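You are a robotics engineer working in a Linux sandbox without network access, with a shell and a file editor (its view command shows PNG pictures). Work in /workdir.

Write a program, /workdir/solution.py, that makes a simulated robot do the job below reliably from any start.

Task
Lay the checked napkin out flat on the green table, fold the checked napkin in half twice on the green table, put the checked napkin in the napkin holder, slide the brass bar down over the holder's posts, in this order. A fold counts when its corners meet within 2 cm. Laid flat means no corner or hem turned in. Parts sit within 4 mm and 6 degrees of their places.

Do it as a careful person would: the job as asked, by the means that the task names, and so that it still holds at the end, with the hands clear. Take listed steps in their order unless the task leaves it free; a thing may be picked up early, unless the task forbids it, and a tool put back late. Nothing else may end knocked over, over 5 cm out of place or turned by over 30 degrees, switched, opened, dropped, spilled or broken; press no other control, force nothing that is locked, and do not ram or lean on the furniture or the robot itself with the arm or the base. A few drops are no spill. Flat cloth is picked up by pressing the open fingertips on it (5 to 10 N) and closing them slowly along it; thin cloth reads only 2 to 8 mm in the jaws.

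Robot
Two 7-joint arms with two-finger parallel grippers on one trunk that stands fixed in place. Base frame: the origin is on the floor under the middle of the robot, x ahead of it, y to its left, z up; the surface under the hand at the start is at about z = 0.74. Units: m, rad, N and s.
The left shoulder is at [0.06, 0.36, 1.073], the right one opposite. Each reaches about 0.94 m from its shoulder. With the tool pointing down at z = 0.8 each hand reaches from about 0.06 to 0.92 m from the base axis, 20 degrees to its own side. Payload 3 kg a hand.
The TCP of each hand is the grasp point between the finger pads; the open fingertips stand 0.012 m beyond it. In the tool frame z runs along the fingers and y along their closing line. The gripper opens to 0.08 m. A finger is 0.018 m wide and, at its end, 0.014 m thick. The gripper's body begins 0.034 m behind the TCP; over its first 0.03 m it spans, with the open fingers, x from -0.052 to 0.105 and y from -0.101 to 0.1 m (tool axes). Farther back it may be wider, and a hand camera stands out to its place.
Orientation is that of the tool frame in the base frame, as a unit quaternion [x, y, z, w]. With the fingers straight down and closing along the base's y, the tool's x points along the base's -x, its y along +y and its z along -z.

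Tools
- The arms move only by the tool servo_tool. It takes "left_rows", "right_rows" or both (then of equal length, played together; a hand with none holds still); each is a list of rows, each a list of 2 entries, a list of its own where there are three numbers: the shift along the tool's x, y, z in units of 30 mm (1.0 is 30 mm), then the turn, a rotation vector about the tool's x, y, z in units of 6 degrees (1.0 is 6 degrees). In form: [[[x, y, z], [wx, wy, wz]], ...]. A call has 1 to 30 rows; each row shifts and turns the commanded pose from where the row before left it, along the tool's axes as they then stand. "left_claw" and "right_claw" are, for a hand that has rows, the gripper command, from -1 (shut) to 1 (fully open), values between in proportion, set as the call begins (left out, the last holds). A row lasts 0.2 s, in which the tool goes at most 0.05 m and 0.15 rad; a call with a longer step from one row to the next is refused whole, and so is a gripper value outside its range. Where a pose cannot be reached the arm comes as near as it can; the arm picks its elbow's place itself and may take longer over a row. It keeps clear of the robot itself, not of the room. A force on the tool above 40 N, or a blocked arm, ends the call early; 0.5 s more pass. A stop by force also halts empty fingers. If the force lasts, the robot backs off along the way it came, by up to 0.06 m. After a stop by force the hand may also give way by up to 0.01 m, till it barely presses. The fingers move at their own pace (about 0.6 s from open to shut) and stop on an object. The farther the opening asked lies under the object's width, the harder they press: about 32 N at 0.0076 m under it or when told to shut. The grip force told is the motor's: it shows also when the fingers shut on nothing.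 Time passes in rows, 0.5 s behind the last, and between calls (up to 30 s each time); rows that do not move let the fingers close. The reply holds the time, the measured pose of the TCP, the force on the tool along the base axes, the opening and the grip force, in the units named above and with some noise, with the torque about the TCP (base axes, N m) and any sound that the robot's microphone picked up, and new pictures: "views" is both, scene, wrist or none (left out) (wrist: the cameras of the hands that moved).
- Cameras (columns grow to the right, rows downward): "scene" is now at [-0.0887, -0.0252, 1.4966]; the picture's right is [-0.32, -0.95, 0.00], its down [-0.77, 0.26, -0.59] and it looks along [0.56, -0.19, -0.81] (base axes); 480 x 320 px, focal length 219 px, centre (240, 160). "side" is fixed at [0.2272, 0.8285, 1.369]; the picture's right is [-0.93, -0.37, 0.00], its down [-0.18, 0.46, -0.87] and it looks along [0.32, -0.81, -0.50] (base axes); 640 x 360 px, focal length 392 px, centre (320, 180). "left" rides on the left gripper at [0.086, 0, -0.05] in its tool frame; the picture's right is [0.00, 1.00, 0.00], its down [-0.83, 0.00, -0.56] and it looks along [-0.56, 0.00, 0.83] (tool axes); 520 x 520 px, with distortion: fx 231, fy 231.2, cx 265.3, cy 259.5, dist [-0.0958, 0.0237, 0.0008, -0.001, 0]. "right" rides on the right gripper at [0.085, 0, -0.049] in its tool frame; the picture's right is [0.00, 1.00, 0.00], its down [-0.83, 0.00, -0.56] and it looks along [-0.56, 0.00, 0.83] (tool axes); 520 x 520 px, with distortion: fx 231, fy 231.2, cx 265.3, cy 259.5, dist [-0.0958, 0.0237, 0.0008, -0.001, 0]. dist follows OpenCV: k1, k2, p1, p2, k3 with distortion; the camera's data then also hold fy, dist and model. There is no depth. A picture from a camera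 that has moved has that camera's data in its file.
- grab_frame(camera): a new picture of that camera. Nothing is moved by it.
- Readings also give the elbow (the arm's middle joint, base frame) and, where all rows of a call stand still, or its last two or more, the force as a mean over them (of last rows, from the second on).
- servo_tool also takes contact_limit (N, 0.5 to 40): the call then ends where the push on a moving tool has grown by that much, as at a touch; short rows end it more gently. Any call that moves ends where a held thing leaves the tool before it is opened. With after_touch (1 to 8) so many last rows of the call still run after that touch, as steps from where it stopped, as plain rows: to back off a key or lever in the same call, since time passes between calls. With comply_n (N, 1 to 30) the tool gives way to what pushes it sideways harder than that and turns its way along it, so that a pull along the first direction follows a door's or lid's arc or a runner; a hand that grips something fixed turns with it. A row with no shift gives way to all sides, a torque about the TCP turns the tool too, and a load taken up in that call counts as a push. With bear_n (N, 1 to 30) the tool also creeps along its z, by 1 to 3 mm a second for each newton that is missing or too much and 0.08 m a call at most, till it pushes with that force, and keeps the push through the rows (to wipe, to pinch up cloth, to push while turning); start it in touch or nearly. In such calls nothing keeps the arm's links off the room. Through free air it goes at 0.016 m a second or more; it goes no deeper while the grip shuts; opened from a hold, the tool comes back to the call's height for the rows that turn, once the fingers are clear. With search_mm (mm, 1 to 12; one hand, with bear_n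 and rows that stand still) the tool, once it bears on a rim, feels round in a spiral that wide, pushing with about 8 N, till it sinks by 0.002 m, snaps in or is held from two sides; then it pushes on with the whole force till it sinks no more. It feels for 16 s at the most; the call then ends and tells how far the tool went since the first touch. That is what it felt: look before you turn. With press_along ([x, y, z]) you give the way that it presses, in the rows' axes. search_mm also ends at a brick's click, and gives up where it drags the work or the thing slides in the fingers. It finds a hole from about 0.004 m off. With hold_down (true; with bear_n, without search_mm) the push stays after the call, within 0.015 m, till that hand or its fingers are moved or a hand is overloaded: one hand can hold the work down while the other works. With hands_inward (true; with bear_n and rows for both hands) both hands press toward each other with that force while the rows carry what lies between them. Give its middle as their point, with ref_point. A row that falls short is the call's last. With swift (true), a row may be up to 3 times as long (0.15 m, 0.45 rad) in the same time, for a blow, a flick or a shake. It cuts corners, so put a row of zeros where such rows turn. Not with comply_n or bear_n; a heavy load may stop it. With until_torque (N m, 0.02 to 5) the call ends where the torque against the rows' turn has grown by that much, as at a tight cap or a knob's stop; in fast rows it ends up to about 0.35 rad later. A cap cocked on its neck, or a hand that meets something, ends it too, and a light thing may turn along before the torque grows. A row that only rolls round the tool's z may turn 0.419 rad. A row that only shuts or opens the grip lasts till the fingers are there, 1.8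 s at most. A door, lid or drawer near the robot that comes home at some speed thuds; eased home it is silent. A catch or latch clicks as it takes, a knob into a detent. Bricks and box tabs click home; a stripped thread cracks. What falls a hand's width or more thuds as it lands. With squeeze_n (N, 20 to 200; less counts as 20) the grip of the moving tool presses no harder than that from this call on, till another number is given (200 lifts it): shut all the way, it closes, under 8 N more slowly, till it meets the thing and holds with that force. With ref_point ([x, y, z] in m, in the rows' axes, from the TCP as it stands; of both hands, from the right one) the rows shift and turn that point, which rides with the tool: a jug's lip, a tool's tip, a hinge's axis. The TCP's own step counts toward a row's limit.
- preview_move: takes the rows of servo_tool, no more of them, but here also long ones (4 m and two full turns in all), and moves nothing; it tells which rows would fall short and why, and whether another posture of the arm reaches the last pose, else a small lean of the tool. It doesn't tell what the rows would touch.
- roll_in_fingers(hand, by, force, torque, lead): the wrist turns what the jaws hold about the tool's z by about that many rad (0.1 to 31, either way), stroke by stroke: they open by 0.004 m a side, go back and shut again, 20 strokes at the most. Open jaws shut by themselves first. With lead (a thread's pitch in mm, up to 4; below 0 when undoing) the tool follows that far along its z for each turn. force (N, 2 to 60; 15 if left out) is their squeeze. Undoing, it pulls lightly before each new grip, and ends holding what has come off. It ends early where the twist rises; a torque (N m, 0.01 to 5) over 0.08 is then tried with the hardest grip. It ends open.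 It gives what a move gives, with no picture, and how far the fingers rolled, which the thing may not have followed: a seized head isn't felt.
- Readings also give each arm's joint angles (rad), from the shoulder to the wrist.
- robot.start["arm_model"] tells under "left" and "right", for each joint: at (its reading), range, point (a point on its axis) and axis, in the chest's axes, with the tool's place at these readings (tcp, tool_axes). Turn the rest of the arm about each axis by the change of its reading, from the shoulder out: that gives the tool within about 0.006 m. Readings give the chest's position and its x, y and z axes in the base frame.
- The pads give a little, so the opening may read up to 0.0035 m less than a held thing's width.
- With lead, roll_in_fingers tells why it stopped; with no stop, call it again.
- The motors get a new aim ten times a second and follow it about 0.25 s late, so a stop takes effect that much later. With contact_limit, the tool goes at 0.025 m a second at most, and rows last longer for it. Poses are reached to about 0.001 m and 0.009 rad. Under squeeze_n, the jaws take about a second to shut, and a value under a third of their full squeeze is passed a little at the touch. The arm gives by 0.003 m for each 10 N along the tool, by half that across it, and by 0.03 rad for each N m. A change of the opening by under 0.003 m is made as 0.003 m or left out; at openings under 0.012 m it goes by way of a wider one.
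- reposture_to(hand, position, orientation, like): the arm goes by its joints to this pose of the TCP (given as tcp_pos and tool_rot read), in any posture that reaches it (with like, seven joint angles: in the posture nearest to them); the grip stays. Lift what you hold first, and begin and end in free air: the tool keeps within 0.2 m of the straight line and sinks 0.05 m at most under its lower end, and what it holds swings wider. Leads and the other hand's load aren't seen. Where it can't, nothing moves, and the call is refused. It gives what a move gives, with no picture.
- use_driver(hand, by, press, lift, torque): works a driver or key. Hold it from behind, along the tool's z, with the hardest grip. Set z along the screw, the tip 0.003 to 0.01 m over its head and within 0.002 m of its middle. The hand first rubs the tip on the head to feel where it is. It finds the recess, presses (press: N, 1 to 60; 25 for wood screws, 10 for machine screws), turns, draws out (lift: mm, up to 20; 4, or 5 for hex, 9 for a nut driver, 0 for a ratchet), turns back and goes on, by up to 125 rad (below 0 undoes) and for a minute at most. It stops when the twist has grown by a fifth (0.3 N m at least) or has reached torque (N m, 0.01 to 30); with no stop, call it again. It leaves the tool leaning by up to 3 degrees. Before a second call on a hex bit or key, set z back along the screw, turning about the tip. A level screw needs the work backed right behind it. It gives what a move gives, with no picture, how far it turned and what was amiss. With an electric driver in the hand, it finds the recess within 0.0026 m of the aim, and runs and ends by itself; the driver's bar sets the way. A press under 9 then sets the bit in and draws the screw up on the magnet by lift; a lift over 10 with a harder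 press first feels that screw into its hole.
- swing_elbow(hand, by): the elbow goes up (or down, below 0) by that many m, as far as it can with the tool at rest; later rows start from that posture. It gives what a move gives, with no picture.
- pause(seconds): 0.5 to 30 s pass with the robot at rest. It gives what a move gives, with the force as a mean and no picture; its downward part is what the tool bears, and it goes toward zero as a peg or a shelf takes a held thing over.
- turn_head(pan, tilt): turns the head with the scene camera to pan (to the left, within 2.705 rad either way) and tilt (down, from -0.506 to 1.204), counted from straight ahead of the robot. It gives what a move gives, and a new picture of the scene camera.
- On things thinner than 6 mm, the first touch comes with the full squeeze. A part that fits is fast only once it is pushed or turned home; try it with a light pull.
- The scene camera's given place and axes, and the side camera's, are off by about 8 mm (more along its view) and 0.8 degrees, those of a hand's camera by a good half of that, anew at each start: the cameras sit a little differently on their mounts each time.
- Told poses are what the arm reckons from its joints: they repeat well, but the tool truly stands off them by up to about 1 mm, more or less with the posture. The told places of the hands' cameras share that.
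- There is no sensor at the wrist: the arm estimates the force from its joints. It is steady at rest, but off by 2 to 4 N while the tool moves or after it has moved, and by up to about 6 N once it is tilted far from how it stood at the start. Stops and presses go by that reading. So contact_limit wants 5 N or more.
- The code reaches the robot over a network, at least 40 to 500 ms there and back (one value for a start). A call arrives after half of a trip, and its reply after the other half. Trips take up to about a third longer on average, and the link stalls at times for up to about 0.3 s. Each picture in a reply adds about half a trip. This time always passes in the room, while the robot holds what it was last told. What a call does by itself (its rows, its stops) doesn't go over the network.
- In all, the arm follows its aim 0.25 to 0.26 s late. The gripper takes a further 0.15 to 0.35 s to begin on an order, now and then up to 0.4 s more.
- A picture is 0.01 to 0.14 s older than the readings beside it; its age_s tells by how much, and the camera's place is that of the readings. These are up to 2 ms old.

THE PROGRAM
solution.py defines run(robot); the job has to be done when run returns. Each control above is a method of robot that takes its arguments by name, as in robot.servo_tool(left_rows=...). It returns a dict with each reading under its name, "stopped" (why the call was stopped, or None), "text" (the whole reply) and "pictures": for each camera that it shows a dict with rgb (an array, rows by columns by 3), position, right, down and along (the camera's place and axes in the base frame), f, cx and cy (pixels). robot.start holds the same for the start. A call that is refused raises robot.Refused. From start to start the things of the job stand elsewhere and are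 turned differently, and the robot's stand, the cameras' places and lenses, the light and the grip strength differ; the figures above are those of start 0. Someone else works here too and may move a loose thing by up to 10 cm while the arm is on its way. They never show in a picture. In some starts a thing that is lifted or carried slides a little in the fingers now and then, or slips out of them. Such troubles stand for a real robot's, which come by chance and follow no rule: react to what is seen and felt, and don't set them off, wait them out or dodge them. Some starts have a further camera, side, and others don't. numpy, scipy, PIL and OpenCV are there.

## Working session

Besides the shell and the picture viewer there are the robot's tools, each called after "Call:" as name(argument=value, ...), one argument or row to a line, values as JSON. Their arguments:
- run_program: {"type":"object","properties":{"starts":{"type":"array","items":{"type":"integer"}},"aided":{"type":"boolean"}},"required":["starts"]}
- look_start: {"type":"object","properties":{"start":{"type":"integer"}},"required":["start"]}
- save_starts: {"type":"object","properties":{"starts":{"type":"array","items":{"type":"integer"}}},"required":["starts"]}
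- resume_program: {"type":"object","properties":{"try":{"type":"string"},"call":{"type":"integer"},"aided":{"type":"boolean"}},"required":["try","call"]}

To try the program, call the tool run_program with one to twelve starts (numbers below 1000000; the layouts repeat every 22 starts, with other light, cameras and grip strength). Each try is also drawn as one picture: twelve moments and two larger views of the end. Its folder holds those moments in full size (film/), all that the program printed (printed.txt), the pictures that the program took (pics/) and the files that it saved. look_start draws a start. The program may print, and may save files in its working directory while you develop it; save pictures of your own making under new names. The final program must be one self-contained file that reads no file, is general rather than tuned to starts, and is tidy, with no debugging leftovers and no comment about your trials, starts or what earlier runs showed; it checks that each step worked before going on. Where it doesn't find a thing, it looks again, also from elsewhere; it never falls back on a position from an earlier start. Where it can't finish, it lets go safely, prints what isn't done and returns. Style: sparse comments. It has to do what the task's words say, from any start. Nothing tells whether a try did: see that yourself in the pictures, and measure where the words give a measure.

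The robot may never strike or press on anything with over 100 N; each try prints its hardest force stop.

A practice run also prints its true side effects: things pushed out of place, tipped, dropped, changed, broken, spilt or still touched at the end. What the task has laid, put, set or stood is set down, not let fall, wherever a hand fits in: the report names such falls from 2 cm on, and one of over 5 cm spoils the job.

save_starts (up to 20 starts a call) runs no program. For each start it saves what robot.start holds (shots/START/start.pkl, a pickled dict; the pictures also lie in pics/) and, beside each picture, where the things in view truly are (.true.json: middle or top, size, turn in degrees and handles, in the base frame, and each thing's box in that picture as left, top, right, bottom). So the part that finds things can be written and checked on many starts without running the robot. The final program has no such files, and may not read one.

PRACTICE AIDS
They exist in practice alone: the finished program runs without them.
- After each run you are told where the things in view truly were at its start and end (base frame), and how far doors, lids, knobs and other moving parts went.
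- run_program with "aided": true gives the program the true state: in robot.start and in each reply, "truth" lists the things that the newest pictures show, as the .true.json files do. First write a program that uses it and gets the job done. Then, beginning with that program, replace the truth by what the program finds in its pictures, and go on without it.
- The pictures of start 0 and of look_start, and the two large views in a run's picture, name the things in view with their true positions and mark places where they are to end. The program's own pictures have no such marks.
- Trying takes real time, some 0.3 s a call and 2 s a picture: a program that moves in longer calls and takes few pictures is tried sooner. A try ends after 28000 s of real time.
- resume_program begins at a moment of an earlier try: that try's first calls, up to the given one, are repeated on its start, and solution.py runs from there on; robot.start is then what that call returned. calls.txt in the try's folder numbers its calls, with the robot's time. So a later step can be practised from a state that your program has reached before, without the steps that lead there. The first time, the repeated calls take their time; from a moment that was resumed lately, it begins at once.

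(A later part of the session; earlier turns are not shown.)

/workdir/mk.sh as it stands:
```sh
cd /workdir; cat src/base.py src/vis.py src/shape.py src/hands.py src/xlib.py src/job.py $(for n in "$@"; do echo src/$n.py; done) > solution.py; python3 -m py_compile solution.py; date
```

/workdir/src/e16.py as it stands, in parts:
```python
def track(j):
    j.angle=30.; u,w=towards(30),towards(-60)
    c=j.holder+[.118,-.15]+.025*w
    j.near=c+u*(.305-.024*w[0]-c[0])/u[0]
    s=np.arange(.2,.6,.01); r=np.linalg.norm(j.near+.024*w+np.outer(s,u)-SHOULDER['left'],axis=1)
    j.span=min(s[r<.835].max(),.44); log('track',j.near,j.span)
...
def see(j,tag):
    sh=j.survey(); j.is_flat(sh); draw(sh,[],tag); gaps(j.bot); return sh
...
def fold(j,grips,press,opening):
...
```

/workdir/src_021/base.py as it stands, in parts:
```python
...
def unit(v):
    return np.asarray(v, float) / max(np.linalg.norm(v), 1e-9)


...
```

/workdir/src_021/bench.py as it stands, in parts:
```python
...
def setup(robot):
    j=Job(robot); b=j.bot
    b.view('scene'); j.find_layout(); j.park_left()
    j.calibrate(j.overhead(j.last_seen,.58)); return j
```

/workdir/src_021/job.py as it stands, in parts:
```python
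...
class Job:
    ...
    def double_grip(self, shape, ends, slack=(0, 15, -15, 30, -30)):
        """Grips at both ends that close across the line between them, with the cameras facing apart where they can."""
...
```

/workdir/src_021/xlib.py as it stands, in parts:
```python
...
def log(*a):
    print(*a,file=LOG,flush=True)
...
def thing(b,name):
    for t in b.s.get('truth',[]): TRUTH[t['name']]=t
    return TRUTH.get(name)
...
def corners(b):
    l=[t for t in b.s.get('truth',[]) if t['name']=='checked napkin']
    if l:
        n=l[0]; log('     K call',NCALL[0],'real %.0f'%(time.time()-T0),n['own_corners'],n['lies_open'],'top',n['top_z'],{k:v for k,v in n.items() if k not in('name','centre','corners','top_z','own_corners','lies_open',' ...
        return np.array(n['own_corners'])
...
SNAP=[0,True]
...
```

```bash
cd /workdir && cat src/job.py
```

```text
class Failed(Exception):
    pass


class Job:
    def __init__(self, robot):
        self.bot = Bot(robot)
        self.table_z = 0.74
        self.missed = []
        self.released = []
        self.trailing = None

    def find_layout(self):
        board = np.array(thing(self.bot, 'slim maple board')['centre'])
        self.holder = board[:2] + [0.037, 0]
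        self.front = board[0] - 0.19
        self.end = board[1] - 0.86
        self.angle = 20.0
        self.near = np.array([self.holder[0] / 2 + 0.37, self.holder[1] - 0.19]) - SIDE * towards(self.angle)
        self.last_seen = np.array(thing(self.bot, 'checked napkin')['centre'])[:2]

    def arcs(self, goals, height=0.13):
        """Up, across and down to the goals."""
        ways = {}
        for hand, (p, rot) in goals.items():
            here = self.bot.pos(hand)
            top = self.table_z + height
            out = here[:2] - SHOULDER[hand]
            ways[hand] = [(xyz(SHOULDER[hand] + unit(out) * max(norm(out), 0.34), max(here[2], top)), None),
                          (xyz(p, max(p[2], top)), rot), (p, rot)]
        return ways

    def travel(self, goals, **args):
        return self.bot.move(self.arcs(goals), **args)

    def go(self, hand, p, rot, **args):
        """Takes an empty hand to a pose in free air, and untwists the arm where that is needed."""
        arrived = self.travel({hand: (p, rot)}, **args)
        if not arrived or abs(self.bot.s[hand + "_joint angles"][2]) > 0.6:
            log('REPOSTURE', hand, arrived)
            arrived = self.bot.reposture(hand, p, rot) or arrived
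        return arrived

    def park_left(self, aside=0.1):
        p = xyz(self.holder + [-0.03, aside], self.table_z + 0.27)
        if norm(self.bot.pos("left") - p) > 0.01:
            self.go("left", p, tool(-100), left_claw=1)

    def look(self, xy, height=0.38, yaw=0.0, tilt=0.0):
        rot = tool(yaw, (tilt - 16) * towards(yaw))
        self.go("right", xyz(xy, self.table_z + height) - rot.apply([0.086, 0, -0.05]), rot, right_claw=1)
        return self.bot.view("right")

    def overhead(self, xy, most=0.66):
        """The place nearest to xy over which the right camera can stand."""
        out = xy - SHOULDER["right"]
        return SHOULDER["right"] + unit(out) * np.clip(norm(out), 0.34, most)

    def calibrate(self, xy):
        """Finds how the right camera sits off its told place, from two views turned by half a turn against each other."""
        bot, grid, plans = self.bot, Grid(xy, 0.3, 0.001), []
        for turn in (180, 0):
            yaw = heading(xy - SHOULDER["right"]) - 45 + turn
            rgb = self.look(xy, yaw=yaw).sample(grid.at(self.table_z))[0]
            plans.append(hues(cv2.GaussianBlur(rgb, (0, 0), 1))[0])
        match = cv2.matchTemplate(plans[0], plans[1][40:-40, 40:-40], cv2.TM_CCOEFF_NORMED)
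        shift = (np.array(np.unravel_index(match.argmax(), match.shape)) - 40) * grid.res / 2
        if match.max() > 0.7:
            bot.mount["right"] += bot.rot("right").inv().apply(xyz(shift, 0))
        log('CAL', match.max(), bot.mount["right"])

    def survey(self):
        self.park_left()
        for height in (0.38, 0.42, 0.5):
            xy = self.overhead(self.last_seen)
            shape = Outline(self.look(xy, height), xy, self.table_z + 0.002)
            if shape.found:
                self.last_seen = shape.centre
                if shape.whole:
                    break
        corners(self.bot)
        return shape

    def clear_of_holder(self, p, rot):
        points = [xyz(self.holder + [x, y], self.table_z + z) for x, y, z in
                  [(0, s * 0.119, h) for s in (-1, 1) for h in (0.05, 0.08)]
                  + [(x, s * 0.125, 0.04) for s in (-1, 1) for x in np.linspace(-0.113, 0.113, 7)]]
        x, y, z = rot.inv().apply(points - p).T
        body = (z < -0.026) & (((abs(x) < 0.06) & (abs(y) < 0.11)) | ((x > 0) & (x < 0.12) & (abs(y) < 0.045)))
        fingers = (abs(x) < 0.02) & (abs(y) < 0.06)
        return not (body | fingers).any()

    def grip(self, hand, xy, yaw, partner=None):
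        """The fingertips' place and the rotation for a pinch on the table, or None if the hand can't get there."""
        p = xyz(xy, self.table_z + 0.012)
        lean = reach_lean(hand, p)
        if lean is None or lean > 27 or xy[0] < self.front + 0.02:
            return None
        rot = stance(hand, p, yaw, partner)
        if abs(rot.apply([0, 1, 0])[2]) > 0.03 or norm(yaw_lean(rot)[1]) > 29 or not self.clear_of_holder(p, rot):
            return None
        return np.array(xy), rot

    def single_grip(self, shape, target, closing):
        xy = shape.bite(target, closing)
        yaw = either_way("right", xy, closing)
        return self.grip("right", xy, yaw) or self.grip("right", xy, comfortable("right", xy, yaw + 180))

    def over(self, grips, height):
        return {hand: (tip_at(xy, self.table_z + height, rot), rot) for hand, (xy, rot) in grips.items()}

    def reachable(self, grips):
        """Tells whether the arms can take these grips without meeting each other."""
        if not all(grips.values()):
            return False
        arcs = self.arcs(self.over(grips, 0.06))
        return self.bot.can({hand: arcs[hand] + [pose] for hand, pose in self.over(grips, 0.006).items()})

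    def touch(self, grips, opening, press):
        """Sets the fingertips on the cloth with this force."""
        bot = self.bot
        if not self.travel(self.over(grips, 0.06), **claws(grips, opening)):
            return False
        bot.move(self.over(grips, 0.006), step=0.015)
        bot.move(self.over(grips, 0.001), step=0.002)
        for _ in range(8):
            lack = {hand: press - bot.force(hand)[2] for hand in grips}
            if all(abs(f) < 1 + 0.15 * press for f in lack.values()):
                break
            bot.move({hand: (bot.pos(hand) - np.clip(0.00022 * f, -0.003, 0.003) * UP, None) for hand, f in lack.items()}, step=0.001)
        return True

    def pinch(self, grips, opening=BITE, press=8, anchor=None):
        """With an anchor, a level direction, the finger on that side stays put while the other one comes to it."""
        bot = self.bot
        held = self.touch(grips, opening, press)
        if held:
            st(bot, 'bear'); snap(bot, grips, 'bear')
            for gap in np.arange(opening - 0.012, 0.005, -0.012) if anchor is not None else ():
                bot.move({hand: [(bot.pos(hand) + xyz(s * anchor, 0), None) for s in (0.002, 0.004, 0.006, 0.006)] for hand in grips},
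                         bear_n=press, **claws(grips, gap))
            for _ in range(4):
                if not bot.still(grips, 1, bear_n=press, **claws(grips, 0))["stopped"] and all(bot.gap(hand) < 0.012 for hand in grips):
                    break
                log('   again')
            st(bot, 'shut')
            bot.move({hand: (bot.pos(hand) + 0.03 * UP, None) for hand in grips}, step=0.01, **claws(grips, 0)); st(bot, 'lift')
        empty = [xy for hand, (xy, _) in grips.items() if not (held and self.holds(hand))]
        if empty:
            self.missed += empty; snap(bot, grips, 'miss')
            if held:
                bot.move({hand: (tip_at(xy, self.table_z + 0.004, rot), rot) for hand, (xy, rot) in grips.items()}, step=0.01)
            self.let_go(list(grips))
        return not empty

    def holds(self, hand):
        return self.bot.gap(hand) > 0.0008

    def let_go(self, hands, opening=0.07, away=(0, 0)):
        bot = self.bot
        away = xyz(away, 0)
        snap(bot, hands, 'down')
        bot.still(hands, 1, **claws(hands, opening))
        bot.move({hand: [(bot.pos(hand) + 0.015 * away + 0.01 * UP, None), (bot.pos(hand) + 0.03 * away + 0.05 * UP, None)]
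                  for hand in hands}, step=0.02)
        snap(bot, hands, 'free')
        if len(hands) == 2:
            self.part()

    def part(self):
        bot = self.bot
        bot.move({"left": (bot.pos("left") + [0.02, 0.06, 0.07], None), "right": (bot.pos("right") + [0.02, -0.03, 0.07], None)})

    def doubt(self, xy):
        return sum(norm(xy - other) < 0.015 for other in self.missed)

    def trail(self, shape, tips):
        """Lifts the napkin by one tip and lays it down trailing, with that tip where the left hand reaches it."""
        bot = self.bot
        options = []
        for tip in tips:
            grip = self.single_grip(shape, tip["at"] + 0.045 * tip["inward"], heading(tip["inward"]))
            if grip:
                cramped = max(0.45 - norm(grip[0] - SHOULDER["right"]), 0)
                options.append((tip["score"] + 3 * norm(tip["at"] - shape.centre) - 0.5 * self.doubt(grip[0]) - 3 * cramped, grip, tip))
        _, grip, tip = max(options, key=lambda option: option[0])
        draw(shape, tips, 'trail', [grip[0]])
        if not self.pinch({"right": grip}):
            return
        way, end = towards(-65), self.holder + [-0.01, -0.225]
        stations = [xyz(end + s * way, self.table_z + z) for s, z in ((0.46, 0.46), (0.38, 0.37), (0.13, 0.09), (0.04, 0.03), (0, 0.017))]
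        poses = [(p, stance("right", p, 115)) for p in stations]
        bot.move({"right": [(bot.pos("right") + 0.2 * UP, None), poses[0]]})
        bot.move({"right": poses[1:]}, step=0.035); st(bot, 'trail')
        self.released, self.trailing = [(bot.pos("right")[:2], tip["score"])], None
        self.let_go(["right"])
        self.last_seen = end + 0.17 * way

    def pairs(self, shape, tips):
        """Ways to hold the napkin in two hands, the most promising first."""
        found = []
        for a, b, odds in shape.hems(tips):
            along = unit(b["at"] - a["at"])
            inward = towards(heading(along) + 90)
            if self.trailing is not None:
                odds -= (1.5 if shape.area > 0.6 * SIDE ** 2 else 0.5) * (inward @ self.trailing)
            neat = (shape.area > 0.55 * SIDE ** 2 and abs(norm(b["at"] - a["at"]) - SIDE) < 0.03 and odds > 0.5
                    and inward @ towards(self.angle) > 0.5)
            for inset in (0.07,) if neat else (0.04, 0.055, 0.07):
                ends = [(tip["at"] + 0.024 * sense * along + inset * inward, tip["score"]) for tip, sense in ((a, 1), (b, -1))]
                ends, scores = zip(*sorted(ends, key=lambda end: -end[0] @ towards(self.angle + 80)))
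                grips = self.double_grip(shape, ends)
                if all(grips.values()) or shape.area < 0.55 * SIDE ** 2:
                    break
            odds -= 1.5 * sum(self.doubt(grip[0]) for grip in grips.values() if grip)
            found.append(dict(odds=odds, neat=neat, ends=ends, scores=scores, grips=grips, body=np.sign(cross(ends[1] - ends[0], inward))))
        return sorted(found, key=lambda pair: -pair["odds"] - 1.2 * all(pair["grips"].values()))

    def double_grip(self, shape, ends, slack=(0, 15, -15, 30, -30)):
        """Grips at both ends that close across the line between them, with the cameras facing apart where they can."""
        chord = heading(ends[1] - ends[0])
        grips = dict.fromkeys(HANDS)
        for hand, end, other, yaws in zip(HANDS, ends, ends[::-1], ((chord, chord - 180), (chord + 180, chord))):
            for yaw in (comfortable(hand, end, yaw + off) for off in slack for yaw in yaws):
                if not grips[hand] and abs(wrap(yaw - chord, 180)) < max(slack) + 5 and self.grip(hand, end, yaw, other):
                    grips[hand] = self.grip(hand, shape.bite(end, yaw + 90) if shape else end, yaw, other)
        if (not -135 < chord < -20 or norm(ends[1] - SHOULDER["right"]) < 0.38
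                or (all(grips.values()) and norm(grips["left"][0] - grips["right"][0]) < 0.17)):
            return dict.fromkeys(HANDS)
        return grips

    def abreast(self, stations):
        """Ways for both hands through stations: the left fingertips' place and height, and the heading to the right ones."""
        bot = self.bot
        chord = (bot.pos("right") + bot.rot("right").apply(0.012 * UP) - bot.pos("left") - bot.rot("left").apply(0.012 * UP))[:2]
        ways = {hand: [] for hand in HANDS}
        for left, z, across in stations:
            ends = (left, left + norm(chord) * towards(across))
            for hand, xy, other in zip(HANDS, ends, ends[::-1]):
                p = xyz(xy, self.table_z + z + 0.012)
                yaw = yaw_lean(bot.rot(hand))[0] + across - heading(chord)
                rot = stance(hand, p, comfortable(hand, p, yaw), other)
                ways[hand].append((tip_at(xy, self.table_z + z, rot), rot))
        return ways

    def carry(self, stations, **args):
        return self.bot.move(self.abreast(stations), **args)

    def raise_taut(self, height, most):
        """Lifts what both hands hold, clear of each other, and draws the right hand away until it is taut."""
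        bot = self.bot
        left, chord = bot.pos("left")[:2], (bot.pos("right") - bot.pos("left"))[:2]
        clear = self.near + 0.2 * towards(self.angle)
        self.carry([(left + 0.3 * (clear - left), 0.4 * height, heading(chord)), (clear, height, self.angle - 90)]); st(bot, 'up')
        chord = (bot.pos("right") - bot.pos("left"))[:2]
        if most > norm(chord):
            bot.move({"right": (bot.pos("right") + xyz(unit(chord) * (most - norm(chord)), 0), None)}, step=0.01, contact_limit=6); st(bot, 'taut')
            log('   span %.3f -> %.3f' % (norm(chord), norm((bot.pos("right") - bot.pos("left"))[:2])), bot.force('left'), bot.force('right'))
            bot.move({"right": (bot.pos("right") - xyz(0.01 * unit(chord), 0), None)})

    def spread(self, pair):
        """Hangs the napkin between both hands and lays it down again, with the hem that they hold leading."""
        bot = self.bot
        if not self.pinch(pair["grips"]):
            return
        u, w, across = towards(self.angle), towards(self.angle - 90), self.angle - 90
        self.raise_taut(0.3 if pair["neat"] else 0.35, 0.32 if pair["neat"] else 0.41)
        if pair["neat"]:
            way = ((0.41, 0.29), (0.36, 0.235), (0.29, 0.195), (0.18, 0.08), (0.13, 0.06), (0.14, 0.03), (0.175, 0.002))
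        elif pair["body"] > 0:
            way = ((0.39, 0.34), (0.32, 0.27), (0.25, 0.225), (0.11, 0.07), (0.07, 0.025), (0.04, 0.005))
        else:
            way = ((-0.02, 0.35), (0.06, 0.28), (0.15, 0.23), (0.26, 0.07), (0.285, 0.025), (0.3, 0.005))
        stations = [(self.near + 0.024 * w + s * u, z, across) for s, z in way]
        while not bot.can(self.abreast(stations[:1])) and norm(stations[0][0] - stations[1][0]) > 0.025:
            stations[0] = (stations[0][0] + 0.02 * unit(stations[1][0] - stations[0][0]),) + stations[0][1:]
        self.carry(stations[:1], step=0.035); st(bot, 'hang')
        self.carry(stations[1:], step=0.025); st(bot, 'laid')
        if pair["neat"]:
            self.smooth_out(-u)
            self.released = []
        else:
            self.released = [(bot.pos(hand)[:2], score) for hand, score in zip(HANDS, pair["scores"])]
            self.let_go(HANDS, away=-pair["body"] * u)
        self.trailing = pair["body"] * u
        self.last_seen = self.near + SIDE / 2 * (u + w)

    def smooth_out(self, way):
        """Presses the held hem on the table, draws the slack out behind it and opens the pleats."""
        bot = self.bot
        way = xyz(way, 0)
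        bot.still(HANDS, 3, bear_n=7); snap(bot, HANDS, 't2')
        bot.move({hand: (bot.pos(hand) + 0.06 * way, None) for hand in HANDS}, step=0.0125, bear_n=7)
        bot.move({hand: (bot.pos(hand) + 0.025 * way, None) for hand in HANDS}, step=0.007, bear_n=7, **claws(HANDS, 0.05)); st(bot, 'smooth')
        self.let_go(HANDS, 0.05)

    def press_grips(self, places):
        """Poses in which both hands can press on these places at once."""
        options = {}
        for hand, other in (HANDS, HANDS[::-1]):
            xy = places[hand]
            toward = heading(xy - SHOULDER[hand]) if hand == "left" else heading(places[other] - xy)
            grips = (self.grip(hand, xy, comfortable(hand, xy, toward + turn), places[other]) for turn in (0, 180, 30, -30, 210, 150))
            options[hand] = [grip for grip in grips if grip][:2]
        for left in options["left"]:
            for right in options["right"]:
                if self.reachable({"left": left, "right": right}):
                    return {"left": left, "right": right}
        return None

    def corners(self, shape):
        """The outline's near left, near right, far right and far left corner."""
        box = shape.box()
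        first = np.argmin(box @ towards(self.angle - 45))
        return np.array([shape.line[np.argmax(shape.line @ (box[i] - box[i - 2]))] for i in np.arange(first, first + 4) % 4])

    def tug(self, shape, tried):
        """Holds the napkin down and draws the near corner that falls short most to where the far hem says it belongs."""
        corners = self.corners(shape)
        along = unit(corners[2] - corners[3])
        down = towards(heading(along) - 90)
        middle = (corners[2] + corners[3]) / 2
        shifts = [middle + SIDE * (down + side * along / 2) - corner for side, corner in zip((-1, 1), corners)]
        outs = [unit(down + side * along) for side in (-1, 1)]
        for i in sorted((0, 1), key=lambda i: -(shifts[i] @ outs[i]) / (1 + 2 * tried.count(i))):
            hand, other = HANDS[i], HANDS[1 - i]
            if shifts[i] @ outs[i] < 0.006 or tried.count(i) > 1:
                continue
            tried.append(i)
            at = shape.inside(corners[i], -outs[i], 0.011)
            for reach, turn in ((0.36, 15), (0.36, 0), (0.3, 15), (0.3, 0), (0.3, -15), (0.24, 0), (0.24, -20)):
                anchor = at + reach * towards(heading(-outs[i]) + turn * (1 - 2 * i))
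                grips = shape.read(shape.depth, anchor)[0] > 0.015 and self.press_grips({hand: at, other: anchor})
                if grips:
                    log('   tug', hand, at, anchor, shifts[i]); draw(shape, [], 'tug' + hand[0], [at, anchor, at + shifts[i]])
                    self.stroke(grips, {hand: shifts[i] + 0.005 * outs[i], other: (0, 0)}, opening=0.004, press=7)
                    self.part()
                    return True
        return False

    def fetch(self, shape, pair):
        """Draws the napkin over the table by one end of the pair until both hands can reach the pair."""
        bot = self.bot
        for s in np.arange(0.04, 0.3, 0.02):
            for (xy, other), score in zip((pair["ends"], pair["ends"][::-1]), pair["scores"]):
                out, axle = heading(xy - shape.centre), xy + 1.33 * (shape.centre - xy)
                for turn in (0, -20, 20, -40, 40, -60, 60, -80, 80):
                    goal = xy + s * towards(out + turn)
                    follower = goal + norm(other - xy) * towards(heading(other - xy) + heading(goal - axle) - out)
                    if not (goal[1] < self.holder[1] - 0.22 and norm(goal - SHOULDER["right"]) > 0.33 and -120 < heading(follower - goal) < -35
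                            and reach_lean("left", xyz(goal + [0.015, -0.015], self.table_z + 0.012)) == 0
                            and all(self.double_grip(None, [goal, follower]).values())):
                        continue
                    grip = self.single_grip(shape, xy, heading(other - xy) + 90)
                    if not grip or self.doubt(grip[0]):
                        continue
                    if self.pinch({"right": grip}):
                        rot = tool(comfortable("right", goal, yaw_lean(grip[1])[0] + wrap(heading(goal - axle) - out)))
                        bot.move({"right": [(tip_at(goal, self.table_z + z, rot), rot) for z in (0.015, 0.004)]}, step=0.02)
                        self.released, self.trailing = [(goal, score)], None
                        self.let_go(["right"], away=unit(goal - axle))
                        self.last_seen = shape.centre + goal - xy
                    return True
        return False

    def stroke(self, grips, shifts, opening=0.08, press=5):
        """Presses the fingertips on the cloth and draws it over the table."""
        bot = self.bot
        if self.touch(grips, opening, press):
            bot.move({hand: (bot.pos(hand) + xyz(shifts[hand], 0), None) for hand in grips}, step=0.01, bear_n=press); st(bot, 'drawn')
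            bot.move({hand: (bot.pos(hand) + 0.05 * UP, None) for hand in grips}, step=0.025)

    def is_flat(self, shape):
        corners = self.corners(shape)
        sides = np.linalg.norm(corners - np.roll(corners, 1, 0), axis=1)
        diagonals = np.linalg.norm(corners[:2] - corners[2:], axis=1)
        log('flat?', sides, diagonals, shape.area / SIDE ** 2)
        return sides.min() > SIDE - 0.014 and diagonals.min() > 1.414 * SIDE - 0.022 and shape.area > 0.96 * SIDE ** 2

    def flatten(self, tries=14):
        stale, tugged = 0, None
        for attempt in range(tries + 1):
            shape = self.survey()
            tips = shape.tips()
            for xy, score in self.released:
                tip = min(tips, key=lambda tip: norm(tip["at"] - xy) - 0.3 * norm(tip["at"] - shape.centre))
                tip["score"] = max(tip["score"], 0.8 * score)
            share = shape.area / SIDE ** 2
            log('SURVEY', attempt, 'area %.3f' % share)
            if self.is_flat(shape) or attempt == tries:
                draw(shape, tips, 'end')
                return shape if share > 0.9 else None
            if tugged is not None and share > 0.6 and self.tug(shape, tugged):
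                continue
            tugged = None
            least = (-3.5, -2.5, -1.5, 0, 0.5)[min(stale, 4)] if share < 0.55 else -3 if stale < 8 else 1
            for pair in self.pairs(shape, tips)[:5]:
                log('pair', {k: v for k, v in pair.items() if k not in ('grips', 'scores')}, [bool(g) for g in pair['grips'].values()])
                if pair["odds"] < least:
                    continue
                SNAP[1] = pair['neat']
                if self.reachable(pair["grips"]):
                    draw(shape, tips, ('neat' if pair['neat'] else 'near' if pair['body'] > 0 else 'far') + '%.1f' % pair['odds'], [g[0] for g in pair['grips'].values()])
                    self.spread(pair)
                    tugged = [] if pair["neat"] else None
                elif pair["odds"] < -1 or not self.fetch(shape, pair):
                    continue
                else:
                    draw(shape, tips, 'fetch%.1f' % pair['odds'], pair['ends'])
                stale += 1
                break
            else:
                SNAP[1] = False
                self.trail(shape, tips)
                stale = 0

    def fold_once(self, shape):
        """Pinches the napkin up along its middle line, so that the halves hang together, and lays them down."""
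        box = shape.box()
        middles = (box + np.roll(box, 1, 0)) / 2
        u, w, across = towards(self.angle), towards(self.angle - 90), self.angle - 90
        first = np.argmin(middles @ w)
        left, right = middles[first], middles[first - 2]
        along = unit(right - left)
        grips = self.double_grip(shape, [left + 0.025 * along, right - 0.025 * along], slack=(0,))
        if not all(grips.values()) or not self.pinch(grips):
            return False
        self.raise_taut(0.18, 0)
        end = self.near + 0.21 * u + 0.025 * w
        self.carry([(end + 0.21 * u, 0.17, across)]); st(self.bot, 'hang')
        self.carry([(end + s * u, z, across) for s, z in ((0.14, 0.09), (0.06, 0.03), (0.04, 0.015), (0, 0.004))], step=0.025)
        self.let_go(HANDS, opening=0.03, away=-u)
        self.last_seen = end + 0.06 * u + 0.14 * w
        return True

    def fold_again(self, shape):
        bot = self.bot
        box = shape.box()
        along = max(box[1] - box[0], box[2] - box[1], key=norm)
        xy, rot = self.grip("right", box.mean(0), wrap(heading(along) + 90 - 20, 180) + 20)
        if not self.pinch({"right": (xy, rot)}, press=18):
            return False
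        end, rot = np.array([0.62, -0.42]), tool(90)
        bot.move({"right": [(xyz(xy, self.table_z + 0.2), None), (xyz(end + [0.2, 0], self.table_z + 0.19), rot)]}, step=0.025, turn=5); st(bot, 'hang'); scene(bot)
        bot.move({"right": [(xyz(end + [s, 0], self.table_z + 0.012 + z), rot)
                            for s, z in ((0.14, 0.09), (0.06, 0.03), (0.04, 0.015), (0, 0.005))]}, step=0.025); st(bot, 'laid')
        self.let_go(["right"], opening=0.03, away=(-1, 0))
        self.last_seen = end + [0.06, 0]
        return True

    def stow(self, shape):
        """Takes the folded napkin by its last fold, which faces the robot, and lays it into the holder."""
        bot = self.bot
        self.park_left(0.4)
        box = shape.box()
        middles = (box + np.roll(box, 1, 0)) / 2
        fold = middles[middles[:, 0].argmin()]
        way = unit(box.mean(0) - fold)
        xy, rot = self.grip("right", fold + 0.022 * way, heading(way) + 90)
        if not self.pinch({"right": (xy, rot)}, press=12, anchor=way):
            return False
        snap(bot, ['right'], 'held')
        rot = tool(90)
        floor = self.table_z + 0.016 + 0.012
        bot.move({"right": [(xyz(xy, self.table_z + 0.29), None), (xyz(self.holder + [0.09, 0], self.table_z + 0.29), rot)]}, step=0.03); st(bot, 'hang'); scene(bot); snap(bot, ['right'], 'over')
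        bot.move({"right": [(xyz(self.holder + [s, 0], floor + z), rot) for s, z in ((0.1, 0.15), (0.06, 0.105), (-0.02, 0.03), (-0.055, 0.01))]}, step=0.02); st(bot, 'laid')
        self.let_go(["right"], opening=0.025)
        return True
```

```bash
cd /workdir && cat src/xlib.py src/bench.py src/e16.py src/e17.py; cat ed.py seq.py sheet.py mo.py
```

```text
import time
np.set_printoptions(precision=3,suppress=True,linewidth=250,legacy='1.25')
T0=time.time()
LOG=open('log.txt','w')
def log(*a):
    print(*a,file=LOG,flush=True)
TRUTH={}
def thing(b,name):
    for t in b.s.get('truth',[]): TRUTH[t['name']]=t
    return TRUTH.get(name)
def st(b,tag):
    log(tag,'t%.0f'%b.s['t'],*[f"| {h[0]} {b.pos(h)} Fz{b.force(h)[2]} g{b.gap(h)} {b.s[h+'_grip_force']} q3,7={b.s[h+'_joint angles'][2]:.1f},{b.s[h+'_joint angles'][6]:.1f}" for h in HANDS])
def corners(b):
    l=[t for t in b.s.get('truth',[]) if t['name']=='checked napkin']
    if l:
        n=l[0]; log('     K call',NCALL[0],'real %.0f'%(time.time()-T0),n['own_corners'],n['lies_open'],'top',n['top_z'],{k:v for k,v in n.items() if k not in('name','centre','corners','top_z','own_corners','lies_open','box')} or '')
        return np.array(n['own_corners'])
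_call=Bot.call
NCALL=[0]
def _logged(self,name,**a):
    r=_call(self,name,**a); NCALL[0]+=1
    extra=[l for l in r['text'].split('\n') if not l.startswith(('t:','left_','right_','chest','head','left joints allow','right joints allow','stops so far'))]
    if extra and name!='grab_frame': log('   !!',NCALL[0],name,r['t'],' / '.join(extra)[:300])
    return r
Bot.call=_logged
NPIC=[0]
def draw(o,tips=(),tag='',extra=()):
    im=o.rgb.astype(np.uint8).copy()
    for t in tips:
        c=tuple(o.grid.pixel(t['at']).round().astype(int).tolist())
        cv2.circle(im,c,4,(0,0,255) if t['score']>.3 else (255,255,0),1); cv2.putText(im,'%.0f'%(100*t['score']),(c[0]+5,c[1]),0,.6,(0,0,0),2)
    for p in extra: cv2.drawMarker(im,tuple(o.grid.pixel(p).round().astype(int).tolist()),(0,255,255),0,9,1)
    r,c=o.grid.pixel(o.centre)[::-1]
    im=cv2.getRectSubPix(im,(380,380),(float(c),float(r)))
    cv2.imwrite('d%02d_%s.png'%(NPIC[0],tag),im[:,:,::-1]); NPIC[0]+=1
SNAP=[0,True]
def snap(b,hands,tag):
    if not SNAP[1]: return
    for h in hands:
        v=b.view(h); u=v.project(b.pos(h))[0]
        im=cv2.getRectSubPix(v.rgb,(300,300),(float(u[0]),float(u[1]-40)))
        cv2.imwrite('s%03d_%d%s_%s.png'%(SNAP[0],NPIC[0]-1,h[0],tag),im[:,:,::-1]); SNAP[0]+=1
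def scene(b):
    if SNAP[1]:
        cv2.imwrite('h%03d_%d.png'%(SNAP[0],NPIC[0]-1),b.view('scene').rgb[:,:,::-1]); SNAP[0]+=1
def bench(j,xy,closing,opening,press,follow=0,tilt=0,tag=''):
    """closing: heading toward the outer finger"""
    b=j.bot; c=towards(closing); H=['right']
    rot=tool(either_way('right',xy,closing),-tilt*c)
    j.travel({'right':(tip_at(xy,.79,rot),rot)},**claws(H,opening))
    b.move({'right':(tip_at(xy,.745,rot),rot)},step=.015)
    b.still(H,5,bear_n=press); st(b,tag+' bear'); snap(b,H,tag+'bear')
    if follow:
        for o in np.arange(opening-.012,.005,-.012):
            b.move({'right':[(b.pos('right')-xyz(.006*follow*c,0)*k/3,None) for k in (1,2,3,3)]},bear_n=press,**claws(H,o)); st(b,'  %.3f'%o)
        snap(b,H,tag+'mid')
    b.still(H,1,bear_n=press,**claws(H,0)); st(b,'shut'); snap(b,H,tag+'shut')
    p=b.pos('right')
    b.move({'right':(p+.05*UP,None)},step=.0125); st(b,'lift'); snap(b,H,tag+'lift')
    b.move({'right':(p+.003*UP,None)},step=.0125)
    b.still(H,1,**claws(H,opening)); b.move({'right':(p+.05*UP,None)},step=.025); snap(b,H,tag+'free')
def strip(j):
    sh=j.survey(); draw(sh,sh.tips(),'strip')
    box=sh.box(); al=max(box[1]-box[0],box[2]-box[1],key=norm); al=al*np.sign(al[1]); return sh,box.mean(0),unit(al),norm(al)
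def edge(sh,c,d):
    s=np.arange(0,.25,.001); return c+d*s[np.argmax(sh.read(sh.depth,c+np.outer(s,d))<0)]
def setup(robot):
    j=Job(robot); b=j.bot
    b.view('scene'); j.find_layout(); j.park_left()
    j.calibrate(j.overhead(j.last_seen,.58)); return j
def track(j):
    j.angle=30.; u,w=towards(30),towards(-60)
    c=j.holder+[.118,-.15]+.025*w
    j.near=c+u*(.305-.024*w[0]-c[0])/u[0]
    s=np.arange(.2,.6,.01); r=np.linalg.norm(j.near+.024*w+np.outer(s,u)-SHOULDER['left'],axis=1)
    j.span=min(s[r<.835].max(),.44); log('track',j.near,j.span)
def lay(j,sh,body,flip=1,inset=.04):
    b=j.bot; u,w,across=towards(j.angle),towards(j.angle-90),j.angle-90
    log('=== LAY',body,flip)
    c=j.corners(sh); a,e=(c[0],c[1]) if body>0 else (c[3],c[2])
    along=unit(e-a); inward=towards(heading(along)+90)*body
    grips=j.double_grip(sh,[a+.024*along+inset*inward,e-.024*along+inset*inward])
    if not j.reachable(grips): log('no grips',grips,a,e); return False
    if not j.pinch(grips): return False
    j.raise_taut(.3,.32); body*=flip
    T=j.span
    way=((0,.3),(.025,.265),(.22,.075),(.3,.04),(T-.03,.025),(T,.008))
    stations=[(j.near+.024*w+(T-s if body>0 else s)*u,z,across) for s,z in way]
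    log('ok',j.carry(stations[:1],step=.035)); st(b,'hang')
    log('ok',j.carry(stations[1:],step=.025)); st(b,'laid')
    j.let_go(HANDS,away=-body*u)
    j.last_seen=j.near+SIDE/2*w+(.15 if body>0 else T-.15)*u
    return True
def drag(j,sh,body,d):
    c=j.corners(sh); a,e=(c[3],c[2]) if body>0 else (c[0],c[1])
    out=towards(heading(e-a)+90)*body; xy=sh.inside((a+e)/2+.03*out,-out,.016)
    g=j.grip('right',xy,either_way('right',xy,heading(e-a)))
    j.stroke({'right':g},{'right':d*out}); j.last_seen=sh.centre+.8*d*out
def see(j,tag):
    sh=j.survey(); j.is_flat(sh); draw(sh,[],tag); gaps(j.bot); return sh
def gaps(b):
    k=np.array(thing(b,'checked napkin')['own_corners'])[:,:2]
    log('   GAPS',{(i,m):((k[i]-k[m])@np.array([towards(30),towards(-60)]).T*1000).round().tolist() for i in range(4) for m in range(i) if norm(k[i]-k[m])<.1})
def pair(j,ends,lean):
    chord=heading(ends[1]-ends[0]); g={}
    for h,xy,yaw,s in zip(HANDS,ends,(chord,chord+180),(1,-1)):
        l=max(lean,(reach_lean(h,xyz(xy,.752)) or 0) if s>0 else 0)
        if not j.clear_of_holder(xyz(xy,.752),tool(yaw,s*l*towards(chord))): log('HOLDER',h,xy,l)
        g[h]=(xy,tool(yaw,s*l*towards(chord)))
    return g
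def release(j,fwd,opening=.02):
    b=j.bot; fwd=xyz(fwd,0); snap(b,HANDS,'down')
    b.still(HANDS,1,**claws(HANDS,opening))
    b.move({h:[(b.pos(h)+.035*fwd+.003*UP,None),(b.pos(h)+.04*fwd+.05*UP,None)] for h in HANDS},step=.02); snap(b,HANDS,'free'); j.part()
def fold(j,grips,press,opening):
    b=j.bot; u,w,across=towards(j.angle),towards(j.angle-90),j.angle-90
    log('=== FOLD',j.reachable(grips))
    if not j.pinch(grips,opening,press): return False
    top=j.near+.04*w+.40*u
    chord=heading(b.pos('right')-b.pos('left'))
    j.carry([(grips['left'][0],.17,chord),(top,.17,across)],step=.03); st(b,'hang'); snap(b,HANDS,'hang'); gaps(b)
    j.carry([(top-s*u,z,across) for s,z in ((.025,.135),(.11,.05),(.16,.022),(.2,.01))],step=.02); st(b,'laid')
    release(j,-u)
    j.last_seen=top-.14*u+.4*(grips['right'][0]-grips['left'][0])
    return True
def turn_strip(j,sh):
    b=j.bot; u,w=towards(j.angle),towards(j.angle-90)
    c=j.corners(sh); along=unit(c[1]-c[0]); inward=towards(heading(along)+90)
    xy=sh.inside((c[0]+c[1])/2-.03*inward,inward,.012)
    yaw=heading(inward); rot=tool(yaw+(180 if 0 else 0))
    goal=j.near+.27*u+(.012+.02)*w; spin=wrap(j.angle-90-yaw)
    rot=tool(yaw+180 if abs(wrap(yaw+spin/2+180-40))<abs(wrap(yaw+spin/2-40)) else yaw)
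    j.park_left(.3)
    j.touch({'right':(xy,rot)},.08,10); st(b,'press'); snap(b,['right'],'press')
    z=b.pos('right')[2]
    b.move({'right':(xyz(goal,z),tool(yaw_lean(rot)[0]+spin))},step=.01,turn=5,bear_n=10); st(b,'turned'); snap(b,['right'],'turned')
    b.move({'right':(b.pos('right')+.05*UP,None)},step=.025)
    j.last_seen=goal+.08*w
def stow(j,sh):
    b=j.bot; c=j.corners(sh); along=unit(c[1]-c[0]); inward=towards(heading(along)+90)
    ends=[sh.inside(p-.03*inward,inward,0)+.016*inward for p in (c[0]+.014*along,c[1]-.018*along)]
    grips=pair(j,ends,17); log('=== STOW',j.reachable(grips),ends)
    if not j.pinch(grips,.05,12,anchor=inward): return
    half=norm(ends[1]-ends[0])/2
    at=lambda x,z:(j.holder+[x,half],z+.016,-90)
    j.carry([(ends[0],.27,heading(along)),at(.06,.254)],step=.03); st(b,'over'); snap(b,HANDS,'over'); gaps(b)
    j.carry([at(.085,.16),at(.07,.13),at(-.01,.06),at(-.06,.038)],step=.02); st(b,'laid')
    b.still(HANDS,1,**claws(HANDS,.025)); snap(b,HANDS,'open')
    b.move({h:(b.pos(h)+.07*UP,None) for h in HANDS},step=.02); j.part(); j.park_left(.4)
    v=j.look(j.holder,.3,yaw=0); corners(b); gaps(b); draw(Outline(v,j.holder,.76),[],'in')
def folds(j,sh):
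    SNAP[1]=True
    c=j.corners(sh); l,r=(c[0]+c[3])/2,(c[1]+c[2])/2; along=unit(r-l)
    k=np.array(thing(j.bot,'checked napkin')['own_corners'])[:,:2]; log('mid',l,r,(k+np.roll(k,1,0))/2)
    if not fold(j,j.double_grip(None,[l+.02*along,r-.02*along],slack=(0,)),8,.06): return
    sh=see(j,'fold1'); turn_strip(j,sh); sh=see(j,'turned')
    c=j.corners(sh); l,r=(c[0]+c[3])/2,(c[1]+c[2])/2; along=unit(r-l)
    ends=[sh.inside(l-.03*along,along,.012),sh.inside(r+.03*along,-along,.018)]
    if not fold(j,pair(j,ends,17),17,.06): return
    sh=see(j,'fold2'); stow(j,sh)
def run(robot):
    j=setup(robot); b=j.bot; track(j); SNAP[1]=False
    sh=see(j,'pre')
    lay(j,sh,1,-1); sh=see(j,'flip')
    lay(j,sh,1); sh=see(j,'lay'); drag(j,sh,1,.13); sh=see(j,'drag')
    folds(j,sh)
import re
class F:
    def __init__(s,n): s.n='/workdir/src/%s.py'%n; s.s=open(s.n).read()
    def sub(s,name,new,ind='    '):
        a=s.s.index('\n'+ind+'def %s('%name)+1; m=re.search(r'\n(%sdef |def |class )'%ind,s.s[a+5:]); b=a+5+m.start()+1 if m else len(s.s)
        top=m and not s.s[b:].startswith(' ')
        s.s=s.s[:a]+new.strip('\n')+(('\n\n\n' if top else '\n\n') if new.strip() else '\n' if top and ind else '')+s.s[b:]
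    def rep(s,a,b):
        assert s.s.count(a)==1,(s.s.count(a),a); s.s=s.s.replace(a,b)
    def add(s,new): s.s=s.s.rstrip('\n')+'\n\n'+new.strip('\n')+'\n'
    def save(s): open(s.n,'w').write(s.s.rstrip('\n')+'\n')
import sys,glob,re,os
for d in sorted(glob.glob('/workdir/runs/'+sys.argv[1]+'*'),key=lambda d:int(d.split('start')[-1])):
    L=open(d+'/log.txt').read(); op=re.findall(r'K call (\d+) real (\d+) .*\]\] ([\d.]+) top',L)
    acts=[re.sub(r'[-\d.]+$','',os.path.basename(f)[4:-4]) for f in sorted(glob.glob(d+'/d[0-9]*.png'))]
    print(d.split('/')[-1][9:].ljust(3),' '.join('%s>%s'%(o[2][1:] if float(o[2])<1 else '1.',a[:5]) for o,a in zip(op,acts+['']*9)),'|real',op[-1][1],'prev',L.count('PREVIEW'),'!!',len(re.findall('!!(?!.*by as much)',L)),'TB' if 'Traceback' in open(d+'/printed.txt').read() else '')
import sys,glob,cv2,numpy as np
# sheet.py prefix size [maxcols] [skip]
pre,size=sys.argv[1],int(sys.argv[2]); mc=int(sys.argv[3]) if len(sys.argv)>3 else 8; skip=int(sys.argv[4]) if len(sys.argv)>4 else 0
rows=[]
for d in sorted(glob.glob('/workdir/runs/'+pre+'*')):
    fs=sorted(glob.glob(d+'/d[0-9]*.png'))[skip:]
    for k in range(0,max(len(fs),1),mc):
        row=np.zeros((size,size*mc,3),np.uint8)
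        for i,f in enumerate(fs[k:k+mc]):
            im=cv2.imread(f); s=size/max(im.shape[:2]); im=cv2.resize(im,None,fx=s,fy=s,interpolation=cv2.INTER_AREA)[:size,:size]
            cv2.putText(im,d.split('start')[-1]+':'+f.split('/')[-1][1:-4],(2,12),0,.42,(0,255,255),1); row[:im.shape[0],i*size:i*size+im.shape[1]]=im
        rows.append(row)
cv2.imwrite('/workdir/v/a.png',np.vstack(rows))
import sys,cv2,numpy as np
# mo.py out cols size files...
out,cols,size=sys.argv[1],int(sys.argv[2]),int(sys.argv[3])
ims=[]
for f in sys.argv[4:]:
    im=cv2.imread(f)
    s=size/max(im.shape[:2]); im=cv2.resize(im,None,fx=s,fy=s,interpolation=cv2.INTER_AREA if s<1 else cv2.INTER_CUBIC)
    cv2.putText(im,f.split('/')[-1][:-4],(4,16),0,0.5,(0,255,255),1)
    ims.append(im)
H=max(i.shape[0] for i in ims);W=max(i.shape[1] for i in ims)
ims=[cv2.copyMakeBorder(i,0,H-i.shape[0],0,W-i.shape[1],cv2.BORDER_CONSTANT) for i in ims]
while len(ims)%cols: ims.append(ims[0]*0)
cv2.imwrite(out,np.vstack([np.hstack(ims[r:r+cols]) for r in range(0,len(ims),cols)]))
```

```bash
cd /workdir && cat > src/e17.py <<'E'
def run(robot):
    j=setup(robot); b=j.bot; track(j); SNAP[1]=False
    sh=see(j,'pre')
    c=j.corners(sh); l,r=(c[0]+c[3])/2,(c[1]+c[2])/2; along=unit(r-l)
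    k=np.array(thing(j.bot,'checked napkin')['own_corners'])[:,:2]; log('mid',l,r,(k+np.roll(k,1,0))/2,c)
    SNAP[1]=True
    if not fold(j,j.double_grip(None,[l+.02*along,r-.02*along],slack=(0,)),8,.06): return
    sh=see(j,'fold1')
E
sh mk.sh bench e16 e17; ls runs | tail -5; sed -n 213,217p runs/024_start2/calls.txt | cut -c1-150
```

```text
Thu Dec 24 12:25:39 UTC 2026
022_start2
023_start2
024_start2
025_start2
026_start2
213 468.1 s servo_tool
214 470.6 s servo_tool
215 470.9 s grab_frame
216 471.5 s preview_move
217 476.8 s servo_tool
```

Call:
resume_program(
  try="024_start2",
  call=215,
  aided=true,
)

```text
start 2: the program ran to its end; ended at 536 s after 30 calls; force stops 0; side effects: none; picture: runs/027_start2/film.png
truly, at the start (base frame, m): checked napkin middle [0.547, -0.731, 0.76], its own corners [[0.65, -0.701, 0.741], [0.567, -0.777, 0.741], [0.573, -0.781, 0.778], [0.492, -0.62, 0.741]], 26% lying open; green table top [0.596, -0.3, 0.74], turned -90.0 degrees; napkin holder top [0.442, -0.02, 0.756], turned -90.0 degrees; brass bar middle [0.277, -0.02, 0.757], turned -90.0 degrees; napkin holder middle [0.442, -0.02, 0.784], turned -90.0 degrees; slim maple board middle [0.405, -0.02, 0.745], turned -90.0 degrees
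truly, at the end (base frame, m): checked napkin middle [0.611, -0.379, 0.743], its own corners [[0.572, -0.203, 0.741], [0.597, -0.197, 0.742], [0.768, -0.481, 0.741], [0.744, -0.488, 0.754]], 50% lying open; green table top [0.596, -0.3, 0.74], turned -90.0 degrees; napkin holder top [0.442, -0.02, 0.756], turned -90.0 degrees; brass bar middle [0.277, -0.02, 0.757], turned -90.0 degrees; napkin holder middle [0.442, -0.02, 0.784], turned -90.0 degrees; slim maple board middle [0.405, -0.02, 0.745], turned -90.0 degrees
```

```bash
cd /workdir && cat runs/027_start2/log.txt | cut -c1-260; cd runs/027_start2; python3 ../../mo.py /workdir/v/a.png 6 260 d*.png s0*.png
```

```text
CAL 0.98857325 [-0.001  0.004 -0.   ]
track [ 0.293 -0.353] 0.44
     K call 7 real 253 [[0.625, -0.166, 0.741], [0.342, -0.332, 0.741], [0.496, -0.612, 0.741], [0.778, -0.461, 0.752]] 0.98 top 0.752 
flat? [0.323 0.316 0.319 0.33 ] [0.454 0.456] 0.9969834710743801
   GAPS {}
mid [ 0.486 -0.25 ] [ 0.637 -0.535] [[ 0.702 -0.314]
 [ 0.484 -0.249]
 [ 0.419 -0.472]
 [ 0.637 -0.536]] [[ 0.346 -0.329]
 [ 0.495 -0.607]
 [ 0.78  -0.463]
 [ 0.627 -0.17 ]]
=== FOLD True
bear t496 | l [ 0.494 -0.265  0.756] Fz6.3 g0.0598 0.1 q3,7=0.2,-3.0 | r [ 0.63  -0.52   0.755] Fz6.4 g0.0598 0.1 q3,7=0.4,-2.3
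shut t502 | l [ 0.494 -0.266  0.756] Fz8.1 g0.0024 9.3 q3,7=0.2,-3.0 | r [ 0.631 -0.52   0.762] Fz9.5 g0.0018 42.7 q3,7=0.4,-2.3
lift t504 | l [ 0.495 -0.265  0.782] Fz0.8 g0.0024 8.6 q3,7=0.2,-3.0 | r [ 0.629 -0.52   0.788] Fz1.9 g0.0018 42.7 q3,7=0.4,-2.3
hang t508 | l [ 0.655 -0.186  0.925] Fz2.0 g0.0024 9.1 q3,7=0.2,-3.1 | r [ 0.802 -0.436  0.925] Fz-0.4 g0.0018 43.2 q3,7=0.4,-2.2
   GAPS {(1, 0): [6.0, 5.0], (3, 2): [11.0, -11.0]}
laid t514 | l [ 0.486 -0.286  0.764] Fz2.8 g0.0024 8.2 q3,7=0.1,-2.7 | r [ 0.631 -0.537  0.763] Fz3.7 g0.0018 42.5 q3,7=0.4,-2.4
     K call 29 real 324 [[0.572, -0.203, 0.741], [0.597, -0.197, 0.742], [0.768, -0.481, 0.741], [0.744, -0.488, 0.754]] 0.5 top 0.761 
flat? [0.156 0.331 0.16  0.328] [0.364 0.367] 0.5171280991735537
   GAPS {(1, 0): [25.0, 7.0], (3, 2): [-24.0, -6.0]}
```

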